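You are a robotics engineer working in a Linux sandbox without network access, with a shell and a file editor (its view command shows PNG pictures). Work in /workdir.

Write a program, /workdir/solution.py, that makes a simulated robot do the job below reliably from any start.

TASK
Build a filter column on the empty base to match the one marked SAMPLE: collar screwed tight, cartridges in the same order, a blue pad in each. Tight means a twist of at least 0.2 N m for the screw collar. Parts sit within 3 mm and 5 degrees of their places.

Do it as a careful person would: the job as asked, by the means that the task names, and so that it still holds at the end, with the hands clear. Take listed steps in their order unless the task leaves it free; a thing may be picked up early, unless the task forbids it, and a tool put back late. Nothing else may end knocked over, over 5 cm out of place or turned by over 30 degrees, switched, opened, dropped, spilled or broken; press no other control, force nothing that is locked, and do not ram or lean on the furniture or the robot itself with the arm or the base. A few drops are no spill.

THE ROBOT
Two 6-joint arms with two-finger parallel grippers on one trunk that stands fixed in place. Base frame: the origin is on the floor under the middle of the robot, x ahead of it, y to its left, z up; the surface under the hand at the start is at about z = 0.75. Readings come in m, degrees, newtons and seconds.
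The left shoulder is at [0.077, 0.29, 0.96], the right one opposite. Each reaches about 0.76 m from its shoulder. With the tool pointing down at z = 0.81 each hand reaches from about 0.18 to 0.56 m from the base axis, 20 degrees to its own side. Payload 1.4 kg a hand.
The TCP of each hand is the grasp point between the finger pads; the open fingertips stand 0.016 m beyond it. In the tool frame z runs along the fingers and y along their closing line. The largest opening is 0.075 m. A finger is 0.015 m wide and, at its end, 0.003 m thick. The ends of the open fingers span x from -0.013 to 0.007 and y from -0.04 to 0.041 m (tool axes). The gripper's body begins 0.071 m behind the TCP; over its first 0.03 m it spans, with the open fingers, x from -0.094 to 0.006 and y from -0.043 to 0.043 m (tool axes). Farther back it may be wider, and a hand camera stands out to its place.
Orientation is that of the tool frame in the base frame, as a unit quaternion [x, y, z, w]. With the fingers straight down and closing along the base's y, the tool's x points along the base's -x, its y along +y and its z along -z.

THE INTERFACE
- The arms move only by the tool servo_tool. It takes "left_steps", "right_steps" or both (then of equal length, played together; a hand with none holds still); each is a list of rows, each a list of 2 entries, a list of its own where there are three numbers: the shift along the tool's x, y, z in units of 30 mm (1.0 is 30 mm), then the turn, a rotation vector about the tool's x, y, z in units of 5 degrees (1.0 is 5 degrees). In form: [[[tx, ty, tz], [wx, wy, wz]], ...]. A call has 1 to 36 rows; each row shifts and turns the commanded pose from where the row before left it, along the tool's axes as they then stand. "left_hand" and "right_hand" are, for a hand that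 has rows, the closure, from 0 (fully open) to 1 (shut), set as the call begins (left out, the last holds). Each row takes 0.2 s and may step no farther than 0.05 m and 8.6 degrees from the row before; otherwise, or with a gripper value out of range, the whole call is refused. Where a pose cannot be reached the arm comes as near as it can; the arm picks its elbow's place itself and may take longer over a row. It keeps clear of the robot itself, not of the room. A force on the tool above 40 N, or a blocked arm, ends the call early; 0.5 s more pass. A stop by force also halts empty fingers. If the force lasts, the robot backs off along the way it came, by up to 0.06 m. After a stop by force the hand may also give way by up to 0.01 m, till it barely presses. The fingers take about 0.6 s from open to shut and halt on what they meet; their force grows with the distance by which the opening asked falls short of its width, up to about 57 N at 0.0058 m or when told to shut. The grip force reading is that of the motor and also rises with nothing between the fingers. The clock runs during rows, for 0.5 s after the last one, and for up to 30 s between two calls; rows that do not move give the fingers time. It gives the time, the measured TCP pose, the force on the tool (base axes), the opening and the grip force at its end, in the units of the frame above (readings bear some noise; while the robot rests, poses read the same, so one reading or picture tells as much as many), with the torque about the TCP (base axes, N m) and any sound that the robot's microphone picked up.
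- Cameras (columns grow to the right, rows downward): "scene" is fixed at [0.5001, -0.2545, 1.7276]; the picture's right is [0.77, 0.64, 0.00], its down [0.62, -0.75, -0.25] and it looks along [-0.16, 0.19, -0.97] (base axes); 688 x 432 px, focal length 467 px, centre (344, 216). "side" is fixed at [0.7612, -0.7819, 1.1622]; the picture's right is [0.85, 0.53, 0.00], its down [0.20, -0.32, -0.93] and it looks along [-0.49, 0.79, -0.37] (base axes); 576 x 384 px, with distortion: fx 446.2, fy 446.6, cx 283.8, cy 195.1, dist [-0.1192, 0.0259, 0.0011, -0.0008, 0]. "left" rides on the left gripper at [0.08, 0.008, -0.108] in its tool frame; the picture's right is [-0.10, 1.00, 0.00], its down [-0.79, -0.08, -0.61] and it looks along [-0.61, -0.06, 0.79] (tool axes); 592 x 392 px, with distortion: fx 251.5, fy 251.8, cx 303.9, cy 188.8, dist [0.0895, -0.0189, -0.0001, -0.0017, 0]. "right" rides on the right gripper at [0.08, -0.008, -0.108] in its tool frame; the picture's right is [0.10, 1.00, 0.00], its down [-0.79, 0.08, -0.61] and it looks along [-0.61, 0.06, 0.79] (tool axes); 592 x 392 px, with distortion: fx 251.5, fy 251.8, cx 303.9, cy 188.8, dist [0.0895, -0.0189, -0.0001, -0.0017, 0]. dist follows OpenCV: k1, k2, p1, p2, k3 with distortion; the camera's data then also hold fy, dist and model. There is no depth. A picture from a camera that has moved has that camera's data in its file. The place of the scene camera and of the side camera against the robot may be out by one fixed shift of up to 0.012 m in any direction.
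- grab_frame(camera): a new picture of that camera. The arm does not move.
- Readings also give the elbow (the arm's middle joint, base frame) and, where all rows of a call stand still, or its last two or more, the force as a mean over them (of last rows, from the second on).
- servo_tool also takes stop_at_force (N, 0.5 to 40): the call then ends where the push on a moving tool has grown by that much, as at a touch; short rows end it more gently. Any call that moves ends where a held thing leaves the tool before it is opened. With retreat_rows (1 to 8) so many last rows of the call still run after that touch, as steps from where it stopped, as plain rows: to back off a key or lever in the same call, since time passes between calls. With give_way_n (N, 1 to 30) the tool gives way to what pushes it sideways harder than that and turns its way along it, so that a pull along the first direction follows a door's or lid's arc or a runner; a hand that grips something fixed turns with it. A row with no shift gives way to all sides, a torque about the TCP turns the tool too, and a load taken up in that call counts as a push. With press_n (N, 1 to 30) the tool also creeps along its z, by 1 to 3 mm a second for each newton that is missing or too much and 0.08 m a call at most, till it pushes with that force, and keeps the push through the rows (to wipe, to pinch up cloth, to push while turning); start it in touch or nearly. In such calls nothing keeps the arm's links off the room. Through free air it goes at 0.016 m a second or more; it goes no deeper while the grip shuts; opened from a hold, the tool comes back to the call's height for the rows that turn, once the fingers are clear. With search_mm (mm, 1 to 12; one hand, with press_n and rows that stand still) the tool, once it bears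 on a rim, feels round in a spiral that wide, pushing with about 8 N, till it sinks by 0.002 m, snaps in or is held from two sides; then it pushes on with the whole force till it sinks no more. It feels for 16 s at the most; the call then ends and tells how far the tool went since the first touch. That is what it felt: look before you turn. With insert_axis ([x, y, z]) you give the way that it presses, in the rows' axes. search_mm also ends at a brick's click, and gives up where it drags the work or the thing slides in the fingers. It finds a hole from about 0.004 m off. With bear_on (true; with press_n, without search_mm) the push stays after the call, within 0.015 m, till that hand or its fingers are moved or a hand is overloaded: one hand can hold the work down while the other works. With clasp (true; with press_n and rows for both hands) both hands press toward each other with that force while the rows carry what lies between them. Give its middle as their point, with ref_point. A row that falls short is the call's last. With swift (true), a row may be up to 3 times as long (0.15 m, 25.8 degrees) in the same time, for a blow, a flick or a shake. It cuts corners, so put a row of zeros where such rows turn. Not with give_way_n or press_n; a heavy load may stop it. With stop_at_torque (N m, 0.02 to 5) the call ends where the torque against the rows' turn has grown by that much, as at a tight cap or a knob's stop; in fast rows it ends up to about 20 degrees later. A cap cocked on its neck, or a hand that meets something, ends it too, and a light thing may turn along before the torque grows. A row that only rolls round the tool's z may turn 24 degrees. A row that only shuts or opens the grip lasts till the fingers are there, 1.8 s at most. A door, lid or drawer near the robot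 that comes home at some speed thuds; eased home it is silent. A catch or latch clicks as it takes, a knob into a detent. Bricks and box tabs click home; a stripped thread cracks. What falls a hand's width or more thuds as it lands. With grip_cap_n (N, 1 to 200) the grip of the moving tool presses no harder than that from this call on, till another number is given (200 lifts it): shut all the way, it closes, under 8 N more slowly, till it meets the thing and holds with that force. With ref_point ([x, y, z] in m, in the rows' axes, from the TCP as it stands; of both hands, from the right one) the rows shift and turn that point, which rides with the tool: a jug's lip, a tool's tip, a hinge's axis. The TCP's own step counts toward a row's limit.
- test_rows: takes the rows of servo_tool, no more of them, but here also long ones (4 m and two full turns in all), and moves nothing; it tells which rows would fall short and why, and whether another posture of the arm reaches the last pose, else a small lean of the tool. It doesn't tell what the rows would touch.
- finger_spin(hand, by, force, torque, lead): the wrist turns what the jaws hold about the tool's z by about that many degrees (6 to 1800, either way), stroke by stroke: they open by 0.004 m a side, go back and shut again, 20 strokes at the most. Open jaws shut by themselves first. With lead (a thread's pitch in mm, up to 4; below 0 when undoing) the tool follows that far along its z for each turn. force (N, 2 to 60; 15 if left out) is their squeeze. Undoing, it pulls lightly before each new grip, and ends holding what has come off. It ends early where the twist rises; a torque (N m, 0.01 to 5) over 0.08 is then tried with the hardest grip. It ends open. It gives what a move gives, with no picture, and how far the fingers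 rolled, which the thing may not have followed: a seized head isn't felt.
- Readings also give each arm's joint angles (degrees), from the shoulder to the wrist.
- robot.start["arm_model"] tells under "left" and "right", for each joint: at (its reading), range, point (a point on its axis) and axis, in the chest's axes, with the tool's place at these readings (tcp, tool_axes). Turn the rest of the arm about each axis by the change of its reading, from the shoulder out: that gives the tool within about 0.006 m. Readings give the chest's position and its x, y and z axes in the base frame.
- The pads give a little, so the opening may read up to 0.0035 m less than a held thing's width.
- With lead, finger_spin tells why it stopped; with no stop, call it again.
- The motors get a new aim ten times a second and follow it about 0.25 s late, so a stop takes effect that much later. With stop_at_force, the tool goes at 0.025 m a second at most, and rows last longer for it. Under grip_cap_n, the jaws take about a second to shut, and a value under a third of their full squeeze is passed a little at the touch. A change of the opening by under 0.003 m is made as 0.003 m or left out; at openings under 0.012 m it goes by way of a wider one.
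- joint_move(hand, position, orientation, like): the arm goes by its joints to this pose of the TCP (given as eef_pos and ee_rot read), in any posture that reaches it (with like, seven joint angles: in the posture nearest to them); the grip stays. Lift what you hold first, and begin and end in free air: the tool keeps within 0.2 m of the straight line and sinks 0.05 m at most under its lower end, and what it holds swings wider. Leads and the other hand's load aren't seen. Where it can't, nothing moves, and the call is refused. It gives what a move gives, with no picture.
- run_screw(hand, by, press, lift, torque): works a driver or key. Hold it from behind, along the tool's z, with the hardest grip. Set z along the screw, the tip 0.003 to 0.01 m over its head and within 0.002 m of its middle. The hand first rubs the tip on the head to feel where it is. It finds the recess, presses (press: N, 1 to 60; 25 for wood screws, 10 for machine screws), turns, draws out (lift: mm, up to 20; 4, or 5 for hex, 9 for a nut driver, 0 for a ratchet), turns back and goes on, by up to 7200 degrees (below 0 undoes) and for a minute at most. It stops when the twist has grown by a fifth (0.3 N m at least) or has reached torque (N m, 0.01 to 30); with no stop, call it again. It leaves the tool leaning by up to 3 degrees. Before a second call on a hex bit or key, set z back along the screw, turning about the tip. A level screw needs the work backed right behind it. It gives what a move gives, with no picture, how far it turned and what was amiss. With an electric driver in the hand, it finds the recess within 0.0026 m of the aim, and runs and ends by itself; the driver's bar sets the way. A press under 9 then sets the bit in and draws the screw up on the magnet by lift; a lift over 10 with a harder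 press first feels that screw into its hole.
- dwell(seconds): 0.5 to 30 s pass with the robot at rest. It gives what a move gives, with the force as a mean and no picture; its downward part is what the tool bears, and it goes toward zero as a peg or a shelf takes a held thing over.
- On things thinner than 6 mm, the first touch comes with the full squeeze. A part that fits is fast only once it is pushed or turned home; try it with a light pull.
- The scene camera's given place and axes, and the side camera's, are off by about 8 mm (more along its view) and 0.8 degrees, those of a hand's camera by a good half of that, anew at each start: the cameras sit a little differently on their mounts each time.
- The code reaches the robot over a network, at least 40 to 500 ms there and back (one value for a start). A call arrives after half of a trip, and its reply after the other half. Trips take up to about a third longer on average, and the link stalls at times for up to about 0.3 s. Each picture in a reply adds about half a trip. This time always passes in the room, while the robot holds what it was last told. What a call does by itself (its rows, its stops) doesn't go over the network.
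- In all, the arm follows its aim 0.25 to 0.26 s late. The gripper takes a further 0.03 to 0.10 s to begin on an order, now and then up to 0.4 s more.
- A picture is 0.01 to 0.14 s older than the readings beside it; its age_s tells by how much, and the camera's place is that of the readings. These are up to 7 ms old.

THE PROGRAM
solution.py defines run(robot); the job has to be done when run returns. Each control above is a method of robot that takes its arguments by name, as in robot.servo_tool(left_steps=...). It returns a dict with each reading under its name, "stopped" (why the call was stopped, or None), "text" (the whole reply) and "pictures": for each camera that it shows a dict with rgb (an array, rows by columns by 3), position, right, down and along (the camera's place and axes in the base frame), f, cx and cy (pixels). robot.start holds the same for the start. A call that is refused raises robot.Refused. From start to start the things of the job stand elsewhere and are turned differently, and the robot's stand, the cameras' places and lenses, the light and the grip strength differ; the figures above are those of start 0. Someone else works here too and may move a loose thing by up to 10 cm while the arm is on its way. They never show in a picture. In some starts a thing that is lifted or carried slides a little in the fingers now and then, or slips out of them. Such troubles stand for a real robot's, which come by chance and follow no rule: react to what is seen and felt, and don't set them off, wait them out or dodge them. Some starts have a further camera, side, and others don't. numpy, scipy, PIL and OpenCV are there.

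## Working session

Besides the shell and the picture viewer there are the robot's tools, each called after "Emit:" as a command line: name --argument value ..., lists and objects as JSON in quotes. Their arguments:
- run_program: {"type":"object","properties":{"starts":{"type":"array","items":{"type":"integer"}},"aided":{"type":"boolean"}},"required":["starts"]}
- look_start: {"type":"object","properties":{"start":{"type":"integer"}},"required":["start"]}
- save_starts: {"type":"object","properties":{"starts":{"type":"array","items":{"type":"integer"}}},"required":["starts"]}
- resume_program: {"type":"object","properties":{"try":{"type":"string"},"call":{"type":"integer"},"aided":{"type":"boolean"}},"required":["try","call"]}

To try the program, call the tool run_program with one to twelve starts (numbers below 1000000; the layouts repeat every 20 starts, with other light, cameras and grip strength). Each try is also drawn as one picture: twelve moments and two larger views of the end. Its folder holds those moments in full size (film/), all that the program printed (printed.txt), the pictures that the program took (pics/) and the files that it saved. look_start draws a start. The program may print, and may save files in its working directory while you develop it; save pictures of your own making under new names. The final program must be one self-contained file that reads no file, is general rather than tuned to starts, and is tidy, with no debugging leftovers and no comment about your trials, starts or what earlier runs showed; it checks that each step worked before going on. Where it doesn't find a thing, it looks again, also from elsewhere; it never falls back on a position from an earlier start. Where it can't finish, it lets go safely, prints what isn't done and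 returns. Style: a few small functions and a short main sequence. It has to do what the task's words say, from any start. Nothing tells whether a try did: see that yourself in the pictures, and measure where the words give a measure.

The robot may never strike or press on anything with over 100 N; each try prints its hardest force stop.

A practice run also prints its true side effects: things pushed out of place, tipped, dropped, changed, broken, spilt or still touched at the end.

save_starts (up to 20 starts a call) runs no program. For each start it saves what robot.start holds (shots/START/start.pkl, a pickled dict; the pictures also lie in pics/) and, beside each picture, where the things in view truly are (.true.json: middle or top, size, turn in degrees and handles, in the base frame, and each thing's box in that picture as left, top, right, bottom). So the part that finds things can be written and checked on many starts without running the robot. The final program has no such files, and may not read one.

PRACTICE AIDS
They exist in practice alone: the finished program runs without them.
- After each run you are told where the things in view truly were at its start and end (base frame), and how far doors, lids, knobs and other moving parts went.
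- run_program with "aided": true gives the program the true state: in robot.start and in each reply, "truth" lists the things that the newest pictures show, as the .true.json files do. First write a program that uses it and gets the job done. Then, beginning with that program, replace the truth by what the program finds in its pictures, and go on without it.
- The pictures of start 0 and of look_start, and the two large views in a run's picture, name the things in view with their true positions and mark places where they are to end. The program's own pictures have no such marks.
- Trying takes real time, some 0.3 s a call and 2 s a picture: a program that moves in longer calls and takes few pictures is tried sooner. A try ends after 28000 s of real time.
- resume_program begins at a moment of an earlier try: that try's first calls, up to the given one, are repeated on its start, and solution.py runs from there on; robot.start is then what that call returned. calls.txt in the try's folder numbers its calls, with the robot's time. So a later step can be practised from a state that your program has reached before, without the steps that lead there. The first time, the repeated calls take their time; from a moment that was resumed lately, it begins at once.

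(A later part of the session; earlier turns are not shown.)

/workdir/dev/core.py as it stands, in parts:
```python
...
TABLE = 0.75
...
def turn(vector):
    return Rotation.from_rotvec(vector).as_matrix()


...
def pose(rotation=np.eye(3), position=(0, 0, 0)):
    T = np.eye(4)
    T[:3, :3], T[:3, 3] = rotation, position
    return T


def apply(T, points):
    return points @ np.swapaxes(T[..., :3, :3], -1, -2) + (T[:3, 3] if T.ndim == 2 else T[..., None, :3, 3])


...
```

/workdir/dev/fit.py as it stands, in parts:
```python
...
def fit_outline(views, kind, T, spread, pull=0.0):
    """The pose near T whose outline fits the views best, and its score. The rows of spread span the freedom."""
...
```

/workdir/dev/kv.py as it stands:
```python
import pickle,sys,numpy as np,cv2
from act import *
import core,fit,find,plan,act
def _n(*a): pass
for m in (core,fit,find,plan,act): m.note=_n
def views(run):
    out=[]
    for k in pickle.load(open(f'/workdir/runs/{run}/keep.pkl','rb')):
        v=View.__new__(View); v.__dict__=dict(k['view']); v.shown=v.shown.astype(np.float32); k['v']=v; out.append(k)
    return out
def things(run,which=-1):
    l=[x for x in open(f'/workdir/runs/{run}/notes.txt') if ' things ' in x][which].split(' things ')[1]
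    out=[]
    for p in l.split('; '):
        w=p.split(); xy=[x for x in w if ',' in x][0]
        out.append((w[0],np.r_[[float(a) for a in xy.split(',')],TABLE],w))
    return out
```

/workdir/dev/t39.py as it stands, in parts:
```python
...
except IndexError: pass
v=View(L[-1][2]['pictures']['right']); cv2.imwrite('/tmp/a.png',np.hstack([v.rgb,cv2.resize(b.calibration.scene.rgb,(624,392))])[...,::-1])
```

```bash
cd /workdir/dev; cat > crops.py <<'E'
from kv import *
import sys
run=sys.argv[1]; calls=[int(x) for x in sys.argv[2].split(',')]; K={k['call']:k for k in views(run)}; tiles=[]
x0,x1,y0,y1=map(int,sys.argv[3].split(',')) if len(sys.argv)>3 else (220,380,40,220); z=float(sys.argv[4]) if len(sys.argv)>4 else 2
for c in calls:
    k=K[min(K,key=lambda x:abs(x-c))]; t=cv2.resize(k['v'].rgb[y0:y1,x0:x1],None,fx=z,fy=z,interpolation=cv2.INTER_CUBIC); cv2.putText(t,str(k['call']),(3,14),0,.5,(255,0,0),2); tiles.append(t)
n=max(1,int(1400//tiles[0].shape[1])); n=min(n,len(tiles))
while len(tiles)%n: tiles.append(tiles[0]*0)
cv2.imwrite('/tmp/a.png',np.vstack([np.hstack(tiles[i:i+n]) for i in range(0,len(tiles),n)])[...,::-1])
E
python3 crops.py 017_start0 301,307,315,375,426,432,440,496; python3 - <<'E'
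from kv import *
np.set_printoptions(precision=2,suppress=True,linewidth=200)
K={k['call']:k for k in views('017_start0')}
for c in (301,355,426,508):
    k=K[c]; v=k['v']; p=apply(v.tool,np.array([.003,.002,.019])); p[2]=TABLE; y=v.tool[:3,1]; R=turn([0,0,np.arctan2(y[1],y[0])-np.pi/2]); out=[]
    for sx in (1,1.04):
      for sy in (.78,.81,.84,.87,.9):
        T,s=fit_outline([v],PAD,pose(R@np.diag([sx,sy,1]),p),FLOOR*.002); out.append(s)
    print(c,k['gap']/.035,np.array(out))
E
```

```text
301 0.8485714285714285 [1.68 1.84 2.02 1.95 1.85 1.61 1.73 1.89 1.77 1.63]
355 0.8285714285714285 [1.66 1.77 1.9  1.88 1.85 1.72 1.82 1.81 1.74 1.76]
426 0.8542857142857142 [0.69 0.76 0.83 0.83 0.82 0.71 0.78 0.81 0.81 0.83]
508 0.8542857142857142 [1.51 1.69 1.82 1.91 1.83 1.55 1.72 1.83 1.87 1.8 ]
```

View /tmp/a.png

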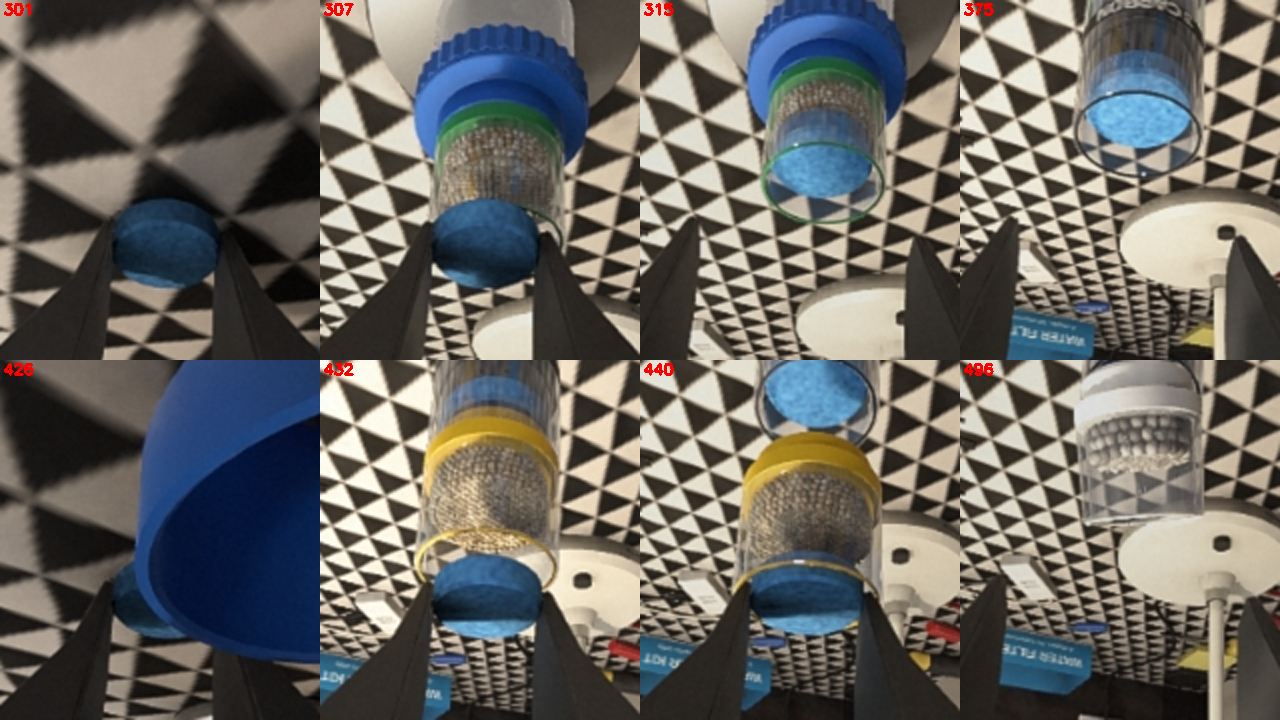

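```bash
cd /workdir/dev && wc -l core.py fit.py find.py plan.py act.py job.py harness.py && cat core.py
```

```text
  531 core.py
  133 fit.py
  122 find.py
  135 plan.py
  147 act.py
  269 job.py
   34 harness.py
 1371 total
import cv2
import numpy as np
from scipy.spatial import cKDTree
from scipy.spatial.transform import Rotation

TABLE = 0.75
HANDS = ("right", "left")
UP = np.array([0.0, 0.0, 1.0])
STILL = [[0, 0, 0], [0, 0, 0]]


class Trouble(Exception):
    """A step that could not be done."""


# ---------------------------------------------------------------- geometry

def turn(vector):
    return Rotation.from_rotvec(vector).as_matrix()


def turn_of(matrix):
    return Rotation.from_matrix(matrix.reshape(-1, 3, 3)).as_rotvec().reshape(matrix.shape[:-1])


def pose(rotation=np.eye(3), position=(0, 0, 0)):
    T = np.eye(4)
    T[:3, :3], T[:3, 3] = rotation, position
    return T


def apply(T, points):
    return points @ np.swapaxes(T[..., :3, :3], -1, -2) + (T[:3, 3] if T.ndim == 2 else T[..., None, :3, 3])


def nudged(T, change):
    """T shifted by change[:3] and turned about its own origin by change[3:], in base axes."""
    return pose(turn(change[3:]) @ T[:3, :3], T[:3, 3] + change[:3])


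def raised(T, height):
    return pose(T[:3, :3], T[:3, 3] + height * UP)


def offset(T, start):
    """The change that takes start to T."""
    relative = T[..., :3, :3] @ np.swapaxes(start[..., :3, :3], -1, -2)
    return np.concatenate([T[..., :3, 3] - start[..., :3, 3], turn_of(relative)], -1)


def cross_matrix(v):
    return np.cross(np.eye(3), v[..., None, :])


def tool_axes(yaw, pitch):
    """Fingers down, leaning by pitch toward the heading yaw (degrees); they close level."""
    return turn(np.radians([0, 0, yaw])) @ turn(np.radians([0, -pitch, 0])) @ np.diag([-1.0, 1.0, -1.0])


def peak_shift(before, at, after):
    return 0.5 * (after - before) / np.maximum(2 * at - after - before, 1e-9)


# ---------------------------------------------------------------- pictures

class View:
    """A picture and the pose of its camera (x right, y down, z along)."""

    def __init__(self, picture):
        self.rgb = np.ascontiguousarray(picture["rgb"])
        axes = np.array([picture["right"], picture["down"], picture["along"]]).T
        self.given = self.T = pose(Rotation.from_matrix(axes).as_matrix(), picture["position"])
        self.f = np.array([picture["f"], picture.get("fy", picture["f"])], float)
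        self.centre = np.array([picture["cx"], picture["cy"]], float)
        self.dist = np.array(picture.get("dist", np.zeros(5)), float)
        self.edges, self.shown, self.corners = {}, np.ones(self.rgb.shape[:2], np.float32), None

    def hide(self, points):
        """Leaves out the part of the picture that the hull of these points covers."""
        cv2.fillConvexPoly(self.shown, cv2.convexHull(self.project(points).round().astype(np.int32)), 0)

    def project(self, points):
        """Pixels of points; those behind or far beside the camera land outside the picture."""
        local = (points - self.T[:3, 3]) @ self.T[:3, :3]
        x, y = (np.clip(local[..., i] / np.maximum(local[..., 2], 1e-4), -1.4, 1.4) for i in (0, 1))
        k1, k2, p1, p2, k3 = self.dist
        r2 = x * x + y * y
        gain = 1 + r2 * (k1 + r2 * (k2 + r2 * k3))
        bent = [x * gain + 2 * p1 * x * y + p2 * (r2 + 2 * x * x), y * gain + p1 * (r2 + 2 * y * y) + 2 * p2 * x * y]
        return np.stack(bent, -1) * self.f + self.centre

    def rays(self, pixels):
        normal = ((pixels - self.centre) / self.f).reshape(-1, 1, 2)
        straight = cv2.undistortPointsIter(normal, np.eye(3), self.dist, None, None, (3, 20, 1e-7))[:, 0]
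        return np.c_[straight, np.ones(len(straight))]

    def inside(self, pixels, margin=1):
        return ((pixels > margin) & (pixels < np.array(self.rgb.shape[1::-1]) - 1 - margin)).all(-1)


def sample(image, pixels):
    flat = pixels.reshape(-1, pixels.shape[-2], 2).astype(np.float32)
    parts = [cv2.remap(image, flat[i:i + 30000], None, cv2.INTER_LINEAR) for i in range(0, len(flat), 30000)]
    return np.concatenate(parts).reshape(pixels.shape[:-1] + image.shape[2:])


def on_table(T, rays, height=TABLE):
    way = rays @ T[:3, :3].T
    return T[:3, 3] + way * ((height - T[2, 3]) / np.minimum(way[:, 2:], -1e-3))


def from_above(view, reach, step):
    """A grid of points on the table around the camera, their colours in the view, and which of them it shows."""
    low = np.maximum(view.T[:2, 3] - reach, [0.2, -0.9])
    high = np.maximum(np.minimum(view.T[:2, 3] + reach, [1.1, 0.6]), low + 0.05)
    x, y = np.meshgrid(np.arange(low[0], high[0], step), np.arange(low[1], high[1], step), indexing="ij")
    points = np.stack([x, y, np.full_like(x, TABLE)], -1)
    pixels = view.project(points)
    return points, sample(view.rgb.astype(np.float32), pixels), view.inside(pixels)


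def cloth_corners(view, reach):
    """Rays to the points where the triangles of the table cloth meet."""
    step = 0.0012
    points, colours, seen = from_above(view, reach, step)
    x, y, grey = points[..., 0], points[..., 1], cv2.cvtColor(colours, cv2.COLOR_RGB2GRAY)
    seen = cv2.erode(seen.astype(np.uint8), np.ones((15, 15)), borderValue=0) > 0
    u, v = np.mgrid[-11:12, -11:12]
    ring = (u * u + v * v) * np.exp(-(u * u + v * v) / 28.0)
    ring, angle = ring / ring.sum(), 3 * np.arctan2(u, v)
    mean, square, cos, sin = (cv2.filter2D(image, -1, kernel) for image, kernel in (
        (grey, ring), (grey * grey, ring), (grey, ring * np.cos(angle)), (grey, ring * np.sin(angle))))
    score = 2 * (cos ** 2 + sin ** 2) / (np.maximum(square - mean ** 2, 0) + 25)
    i, j = np.nonzero(seen & (score > 0.6) & (score == cv2.dilate(score, np.ones((9, 9)))))
    if not len(i):
        return np.zeros((0, 3))
    points = np.c_[x[i, j] + step * peak_shift(score[i - 1, j], score[i, j], score[i + 1, j]),
                   y[i, j] + step * peak_shift(score[i, j - 1], score[i, j], score[i, j + 1]), np.full(len(i), TABLE)]
    local = apply(np.linalg.inv(view.T), points)
    return local / local[:, 2:]


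def corner_errors(T, rays, points):
    """Misfit of rays and table points in units of its noise, and its derivatives by the camera's pose."""
    way = points - T[:3, 3]
    local = way @ T[:3, :3]
    normal = local[:, :2] / local[:, 2:]
    slope = np.concatenate([np.tile(np.eye(2), (len(way), 1, 1)), -normal[..., None]], 2) / local[:, 2, None, None]
    slope = slope @ T[:3, :3].T
    noise = 0.0003 ** 2 * slope[..., :2] @ np.swapaxes(slope[..., :2], 1, 2) + 0.0006 ** 2 * np.eye(2)
    whiten = np.linalg.inv(np.linalg.cholesky(noise))
    error = (whiten @ (normal - rays[:, :2])[..., None])[..., 0]
    return error, whiten @ np.concatenate([-slope, slope @ cross_matrix(way)], 2)


def softened(error, slope):
    """Errors and derivatives as flat least squares terms, with little weight on outliers."""
    weight = 1 / np.sqrt(1 + (error ** 2).sum(1) / 4)
    return (error * weight[:, None]).ravel(), (slope * weight[:, None, None]).reshape(-1, slope.shape[-1])


def match_corners(guess, spread, rays, corners):
    """Pairs rays with the map's corners. The cloth repeats, but its waviness tells the repeats apart."""
    tree, prior, hits = cKDTree(corners), np.linalg.inv(spread), on_table(guess, rays)
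    company = (np.minimum(cKDTree(hits).query_ball_point(hits, 0.045, return_length=True), 7)
               + 0.6 * np.minimum(tree.query_ball_point(hits, 0.06, return_length=True), 14))
    seed = np.argmin(np.linalg.norm(hits - guess[:3, 3], axis=1) - 0.03 * company)
    order = np.argsort(np.linalg.norm(hits - hits[seed], axis=1))
    vague = np.sqrt(np.diag(spread)[:3].max()) > 0.004 or np.sqrt(np.diag(spread)[3:].max()) > 0.015

    def improved(T, i, j, soft=True):
        for _ in range(2):
            error, slope = corner_errors(T, rays[i], corners[j])
            error, slope = softened(error, slope) if soft else (error.ravel(), slope.reshape(-1, 6))
            T = nudged(T, -np.linalg.solve(slope.T @ slope + prior, slope.T @ error + prior @ offset(T, guess)))
        return T

    found = []
    for start in tree.query_ball_point(hits[seed], 0.07) if vague else [None]:
        T = guess if start is None else improved(guess, [seed], [start], soft=False)
        for count in (5, 9, 16, 30, 60, 120, 999, 999):
            distance, j = tree.query(on_table(T, rays[order[:count]]))
            i, j = order[:count][distance < 0.008], j[distance < 0.008]
            T = improved(T, i, j) if len(i) > 1 else T
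        if len(i) >= 10:
            found.append((np.exp(-(corner_errors(T, rays[i], corners[j])[0] ** 2).sum(1) / 4).sum(), T, i, j))
    if not found:
        return None
    score, T, i, j = max(found, key=lambda entry: entry[0])
    rivals = [other[0] for other in found if np.linalg.norm(other[1][:3, 3] - T[:3, 3]) > 0.01]
    rival = max(rivals, default=np.inf if not vague else 0)
    sure = score > 0.55 * len(i) and (not rivals or score > 1.35 * rival) or score > max(0.3 * len(i), 1.6 * rival, 20)
    return (T, i, j) if sure else None


class Calibration:
    """A Kalman filter over the errors of the scene camera and of both arms, fed by sights of the cloth."""

    SLACK = np.array([0.0005] * 3 + [0.0015] * 3)
    DOUBT = np.diag([0.01] * 3 + [0.04] * 3) ** 2

    def __init__(self):
        arm = np.r_[np.radians([0.6, 0.8, 0.8, 2.5, 2.5, 2.5]),            # joint zeros
                    [0.002] * 3, np.radians([1.0, 1.0, 0.3]),               # the arm's foot
                    np.radians([0.0, 0.1, 0.1, 0.5, 0.5, 0.5]) + 1e-6,      # sag for each N m
                    np.radians([0.15] * 6),                                 # play
                    [0.004] * 3, np.radians([0.5] * 3)]                     # camera mount
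        self.x = np.zeros(66)
        self.spread = np.diag(np.r_[[0.012] * 3, np.radians([1.0] * 3), arm, arm] ** 2)
        self.slot = {"right": slice(6, 36), "left": slice(36, 66)}
        self.scene = self.rays = None
        self.surprise = 0  # dbg

    def map_from(self, scene):
        self.scene, self.rays = scene, scene.corners

    def scene_pose(self, change=0):
        return nudged(self.scene.given, self.x[:6] + change)

    def absorb(self, design, error, gate=np.inf):
        """The update for whitened errors that change with x by design, unless they are beyond belief."""
        weight = np.linalg.inv(design @ self.spread @ design.T + np.eye(len(error)))
        self.surprise = error @ weight @ error  # dbg
        if error @ weight @ error > gate:
            return False
        gain = self.spread @ design.T @ weight
        self.x -= gain @ error
        self.spread = self.spread - gain @ design @ self.spread
        self.spread = (self.spread + self.spread.T) / 2
        return True

    def fix_map(self):
        self.absorb(np.eye(6, 66) * 1e5, np.zeros(6))

    def refit(self, view):
        """Sets an earlier view right on the map as it is now."""
        match = match_corners(view.T, self.DOUBT, view.corners, on_table(self.scene_pose(), self.rays))
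        view.T = match[0] if match else view.T

    def locate(self, arm, view):
        """Sets the true pose of a hand camera's view and learns from it. False if the cloth did not tell."""
        view.T, by_arm = arm.camera_pose(view)
        design = np.zeros((12, 66))
        design[:6, self.slot[arm.name]], design[6:, :6] = by_arm, np.eye(6)
        slack = np.diag(self.SLACK ** 2)
        rays = view.corners = cloth_corners(view, min(0.7, 4 * (view.T[2, 3] - TABLE)))
        corners = on_table(self.scene_pose(), self.rays)
        spread = design[:6] @ self.spread @ design[:6].T + 4 * slack + self.spread[:6, :6]
        if len(rays) < 10:
            return False
        match = match_corners(view.T, spread, rays, corners) or match_corners(view.T, spread + self.DOUBT, rays, corners)
        if match is None:
            return False
        T, i, j = match
        error, slope = corner_errors(T, rays[i], corners[j])
        moves = np.stack([on_table(self.scene_pose(1e-4 * e), self.rays[j]) - corners[j] for e in np.eye(6)], -1) / 1e-4
        error, slope = softened(error, np.concatenate([slope, -slope[..., :3] @ moves], 2))
        basis, slope = np.linalg.qr(slope)
        error = basis.T @ error - slope[:, :6] @ offset(T, view.T)
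        whiten = np.linalg.inv(np.linalg.cholesky(np.eye(12) + slope[:, :6] @ slack @ slope[:, :6].T))
        before = self.x.copy()
        if not self.absorb(whiten @ slope @ design, whiten @ error, gate=60):
            view.T = T
            return True
        change = design @ (self.x - before)
        rest = -slack @ slope[:, :6].T @ whiten.T @ whiten @ (error + slope @ change)
        view.T = nudged(view.T, change[:6] + rest)
        return True


# ---------------------------------------------------------------- arms

class Arm:
    """One arm. Joint vectors q are true angles; `aim` and `reading` are angles as the motors count them."""

    JOINTS = [0, 1, 3, 4, 5, 6]
    FRICTION = np.radians([0.3, 1.3, 1.1, 0.8, 0.55, 0.55])
    STIFFNESS = np.array([80, 80, 80, 10, 10, 10])
    DEAD = np.radians([1.1, 0.8, 0.75])

    def __init__(self, robot, name, calibration):
        self.robot, self.name, self.calibration = robot, name, calibration
        start, model = robot.start, robot.start["arm_model"][name]
        chest = pose(Rotation.from_matrix(np.array(start["chest axes"]).T).as_matrix(), start["chest position"])
        self.axes = np.array(model["axis"])[self.JOINTS] @ chest[:3, :3].T
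        self.axes /= np.linalg.norm(self.axes, axis=1, keepdims=True)
        self.points = apply(chest, np.array(model["point"])[self.JOINTS])
        self.home = np.radians(model["at"])[self.JOINTS]
        self.limits = np.radians(model["range"])[self.JOINTS].T
        self.tool = chest @ pose(Rotation.from_matrix(np.array(model["tool_axes"]).T).as_matrix(), model["tcp"])
        self.reading = self.aim = self.home
        self.strain, self.rest = np.zeros(6), np.eye(4)
        self.held = self.hold = None
        self.take(start)
        self.mount = np.linalg.inv(self.tool) @ View(start["pictures"][name]).given

    # kinematics

    def forward(self, q):
        """The tool's pose, its Jacobian and a point on each joint's axis."""
        T, axes, points = np.broadcast_to(np.eye(4), q.shape[:-1] + (4, 4)), [], []
        for i, (axis, point) in enumerate(zip(self.axes, self.points)):
            axes.append(T[..., :3, :3] @ axis)
            points.append(T[..., :3, :3] @ point + T[..., :3, 3])
            twist, angle = np.zeros((4, 4)), (q[..., i] - self.home[i])[..., None, None]
            twist[:3, :3], twist[:3, 3] = cross_matrix(axis), np.cross(point, axis)
            T = T @ (np.eye(4) + np.sin(angle) * twist + (1 - np.cos(angle)) * twist @ twist)
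        T, axes, points = T @ self.tool, np.stack(axes, -2), np.stack(points, -2)
        jacobian = np.concatenate([np.cross(axes, T[..., None, :3, 3] - points), axes], -1)
        return T, np.swapaxes(jacobian, -1, -2), points

    def inverse(self, T, q):
        """Joint angles for the poses T, and whether they reach them."""
        q, weight = np.broadcast_to(q, T.shape[:-2] + (6,)), np.array([1, 1, 1, 0.2, 0.2, 0.2])
        for _ in range(20):
            reached, jacobian, _ = self.forward(q)
            error, jacobian = offset(T, reached) * weight, jacobian * weight[:, None]
            if np.abs(error).max() < 1e-6:
                break
            across = np.swapaxes(jacobian, -1, -2)
            step = np.linalg.solve(across @ jacobian + 1e-5 * np.eye(6), across @ error[..., None])[..., 0]
            q = np.clip(q + step / np.maximum(1, np.abs(step).max(-1, keepdims=True) / 0.4), *self.limits)
        return q, np.abs(error).max(-1) < 2e-4

    # the calibrated model

    @property
    def errors(self):
        return self.calibration.x[self.calibration.slot[self.name]].reshape(5, 6)

    def foot(self):
        return self.rest @ nudged(pose(position=self.points[0]), self.errors[1]) @ pose(position=-self.points[0])

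    def weight_torque(self, q):
        T, jacobian, p = self.forward(q)
        masses = ((1.4, (p[..., 1, :] + p[..., 2, :]) / 2, 2), (1.0, (p[..., 2, :] + p[..., 3, :]) / 2, 3),
                  (0.7, p[..., 4, :], 4), (0.9, (T @ [-0.044, 0, -0.11, 1])[..., :3], 6))
        axes = np.swapaxes(jacobian[..., 3:, :], -1, -2)
        return sum((np.cross(at[..., None, :] - p, -9.81 * kg * UP) * axes).sum(-1) * (np.arange(6) < carriers)
                   for kg, at, carriers in masses)

    def bend(self, q, drive):
        """True angles less read ones; drive is the way each joint was last pushed."""
        return self.errors[0] + self.errors[2] * self.weight_torque(q) + self.errors[3] * drive

    @property
    def drive(self):
        return np.tanh(2 * (self.aim - self.reading) / self.FRICTION)

    @property
    def q(self):
        return self.reading + self.bend(self.reading, self.drive)

    def pose_at(self, q):
        return self.foot() @ self.forward(q)[0]

    def joints_for(self, T, q=None):
        if q is None:
            wrist = (T @ [-0.044, 0, -0.22, 1])[..., :3] - self.points[0]
            q = np.zeros(T.shape[:-2] + (6,)) + np.radians([0, -10, 80, 50, 90, 0])
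            q[..., 0] = np.arctan2(wrist[..., 1], wrist[..., 0]) * np.sign(self.axes[0, 2])
        return self.inverse(np.linalg.inv(self.foot()) @ T, q)

    @property
    def T(self):
        return self.pose_at(self.q)

    @property
    def lens(self):
        """The camera's true pose in the tool frame."""
        return nudged(self.mount, self.errors[4])

    def camera_pose(self, view):
        """The expected pose of the camera that took the view, and its derivatives by this arm's errors."""
        reading = self.inverse(view.given @ np.linalg.inv(self.mount), self.reading)[0]
        tool, jacobian, _ = self.forward(reading + self.bend(reading, self.drive))
        T = self.foot() @ tool @ self.lens

        def lever(origin):
            return np.block([[np.eye(3), cross_matrix(origin - T[:3, 3])], [np.zeros((3, 3)), np.eye(3)]])

        joints = lever((self.foot() @ tool)[:3, 3]) @ np.kron(np.eye(2), self.foot()[:3, :3]) @ jacobian
        return T, np.hstack([joints, lever(self.points[0]), joints * self.weight_torque(reading), joints * self.drive,
                             np.kron(np.eye(2), (self.foot() @ tool)[:3, :3])])

    # the controls

    def take(self, reply):
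        self.reply = reply
        T = pose(Rotation.from_quat(reply[self.name + "_ee_rot"]).as_matrix(), reply[self.name + "_eef_pos"])
        angles = np.radians(reply[self.name + "_joint angles"])[self.JOINTS]
        reached, slope, _ = self.forward(angles)
        weight = np.array([20, 20, 20, 1, 1, 1])
        self.reading = angles + np.linalg.solve(slope.T * weight @ slope + np.eye(6), slope.T * weight @ offset(T, reached))
        self.gap = reply[self.name + "_finger_gap"]

    def rows(self, aims):
        T = self.forward(np.vstack([self.aim, aims]))[0]
        steps = np.linalg.inv(T[:-1]) @ T[1:]
        return np.stack([steps[:, :3, 3] / 0.03, np.degrees(turn_of(steps[:, :3, :3])) / 5], 1).tolist()

    def send(self, aims, opening=None, **options):
        """Plays motor aims as rows; returns why it stopped early, if it did."""
        if opening is not None:
            options[self.name + "_hand"] = float(np.clip(1 - opening / 0.075, 0, 1))
        for first in range(0, len(aims), 36):
            part = np.asarray(aims[first:first + 36])
            self.take(self.robot.servo_tool(**{self.name + "_steps": self.rows(part)}, **options))
            self.aim = part[-1]
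            if self.reply["stopped"]:
                self.aim, self.strain = self.reading, np.zeros(6)
                return self.reply["stopped"]
        return None

    def insist(self, aims, opening=None, **options):
        stopped = self.send(aims, opening, **options)
        if stopped:
            raise Trouble(f"the {self.name} arm was stopped: {stopped}")

    def aims_for(self, path, share=0.7):
        """Motor aims for a path of true angles: each joint is led by as much as its friction holds it back."""
        path, lead, aims = np.asarray(path), self.aim - self.strain - self.reading, []
        lead = np.clip(lead, -1.5 * self.FRICTION, 1.5 * self.FRICTION)
        for step in np.diff(np.vstack([self.q, path]), axis=0):
            lead = np.where(np.abs(step) > np.radians(0.04), np.sign(step) * np.maximum(
                share * self.FRICTION, np.sign(step) * lead), lead)
            aims.append(lead)
        aims = np.array(aims)
        return path - self.bend(path, np.tanh(2 * aims / self.FRICTION)) + aims

    def sweep(self, goal, start=None, pace=1.0):
        """A path that is straight in joint space, easing in and out."""
        start = self.q if start is None else start
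        T = self.forward(np.linspace(start, goal, 9))[0]
        steps = offset(T[1:], T[:-1])
        length = 8 * max(np.linalg.norm(steps[:, :3], axis=1).max() / 0.04, np.linalg.norm(steps[:, 3:], axis=1).max() / 0.1)
        share = np.linspace(0, 1, int(1.5 * length / pace) + 3)[1:, None]
        return start + (goal - start) * share ** 2 * (3 - 2 * share)

    def line(self, T, step=0.01, start=None):
        """A path that takes the tool straight to T."""
        start = self.q if start is None else start
        here = self.pose_at(start)
        change = offset(T, here)
        count = int(max(np.linalg.norm(change[:3]) / step, np.linalg.norm(change[3:]) / (4 * step))) + 1
        path, reached = self.joints_for(np.array([nudged(here, change * k / count) for k in range(1, count + 1)]), start)
        if not reached.all():
            raise Trouble(f"the {self.name} arm cannot reach there")
        return path

    def follow(self, path, opening=None):
        self.insist(self.aims_for(path), opening)

    def jacobian_at(self, point, q):
        """How a point of the tool and the tool's turn follow the joints."""
        T, jacobian, _ = self.forward(q)
        lever = cross_matrix(T[..., :3, :3] @ point)
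        return np.concatenate([jacobian[..., :3, :] - lever @ jacobian[..., 3:, :], jacobian[..., 3:, :]], -2)

    def wrist_step(self, T, point):
        """The wrist's share of the way that takes a point of the tool to where it is at T; the shoulder does the rest."""
        error = np.r_[apply(T, point) - apply(self.T, point), offset(T, self.T)[3:]]
        slope = self.jacobian_at(point, self.q)[:, [1, 3, 4, 5]]
        weight, cost = 1 / np.array([0.0002] * 3 + [0.03] * 3), 1 / np.radians([90, 3, 2, 1])
        step = np.linalg.solve(slope.T * weight ** 2 @ slope + np.diag(cost ** 2), slope.T * weight ** 2 @ error)
        return step[1:], np.linalg.norm(error[:2] - slope[:2, 0] * error[2] / slope[2, 0])

    def kick(self, step, boost):
        """Turns the wrist joints by a small step. A brief overshoot of the aim does that without their sticking and jumping."""
        size = np.abs(step)
        kick = np.sign(step) * np.minimum(self.DEAD + boost + np.minimum(2 * size, size + 0.02), 0.07) * (size > 0.001)
        rest = np.r_[self.reading[0], self.aim[1], self.reading[2:]]
        self.insist([rest + np.r_[0, 0, 0, kick], rest + np.r_[0, 0, 0, step]])

    def lift(self, height, point):
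        """Raises or lowers the shoulder's aim by that much at the point, and lets the other joints rest."""
        step = height / self.jacobian_at(point, self.q)[2, 1]
        way, aim = np.sign(step), self.reading.copy()
        aim[1] += step + way * max(way * (self.aim[1] - aim[1]), 0.5 * self.FRICTION[1])
        self.insist(np.linspace(self.aim, aim, 3 + int(abs(height) / 0.004))[1:])

    def descend(self, T, point, depth=0.0, slack=0.0005, touch=0.002):
        """Takes a point of the tool down to where it is at T, and on by depth, or till it bears on something.

        Above the height touch the wrist keeps it within slack of its way. Returns how high over its place it ends.
        """
        def height(q=None):
            return (apply(self.pose_at(self.q if q is None else q), point) - apply(T, point))[2]

        kicks, boost, free, gliding = 0, np.zeros(3), self.q, self.FRICTION[1]
        for _ in range(60):
            before, (step, miss) = self.q, self.wrist_step(T, point)
            if height() > touch and miss > slack * (1 + kicks / 10):
                self.kick(step, boost)
                boost = np.where((np.abs(step) > 0.002) & ((self.q - before)[3:] * step < 0.3 * step ** 2), boost + 0.004, 0.5 * boost)
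                kicks, free = kicks + 1, self.q
                continue
            given_way = height() - height(np.r_[free[0], before[1], free[2:]])
            straining = self.aim[1] - self.reading[1] - gliding
            note('   d', round(height() * 1000, 1), round(miss * 1000, 1), round(given_way * 1000, 1), np.degrees(self.aim - self.reading)[1].round(2), kicks)  # dbg
            if height() < 0.0007 - depth or height() < 0.003 and (given_way > 0.002 or straining > np.radians(1.1)):
                break
            self.lift(-np.clip(0.6 * (height() + depth), 0.0015, 0.0025 if height() < 0.008 else 0.004), point)
            if self.q[1] - before[1] > 0.003:
                gliding = self.aim[1] - self.reading[1]
            free = self.q if height() > 0.003 else free
        return height()

    def press(self, path, point, force, share=0.8):
        """Follows a path while a point of the tool comes to bear down with force."""
        aims = self.aims_for(path, share)
        strain = -force * self.jacobian_at(point, np.asarray(path))[:, 2] / self.STIFFNESS
        ramp = np.minimum(np.arange(1, len(aims) + 1) / 4, 1)[:, None]
        strain = ramp * strain + (1 - ramp) * self.strain
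        self.strain = strain[-1]
        self.insist(aims + strain)

    def relax(self):
        self.strain = np.zeros(6)
        self.insist(np.linspace(self.aim, self.reading, 3 + int(np.abs(self.aim - self.reading).max() / 0.04))[1:])

    def grip(self, opening, squeeze=60):
        self.send([self.aim] * (6 if squeeze < 8 else 3), opening, grip_cap_n=squeeze)

    def look(self):
        view = View(self.robot.grab_frame(camera=self.name)["pictures"][self.name])
        self.rest = np.eye(4)
        view.located = self.calibration.locate(self, view)
        self.rest = view.T @ np.linalg.inv(self.camera_pose(view)[0])
        view.tool = view.T @ np.linalg.inv(self.lens)
        return view
```

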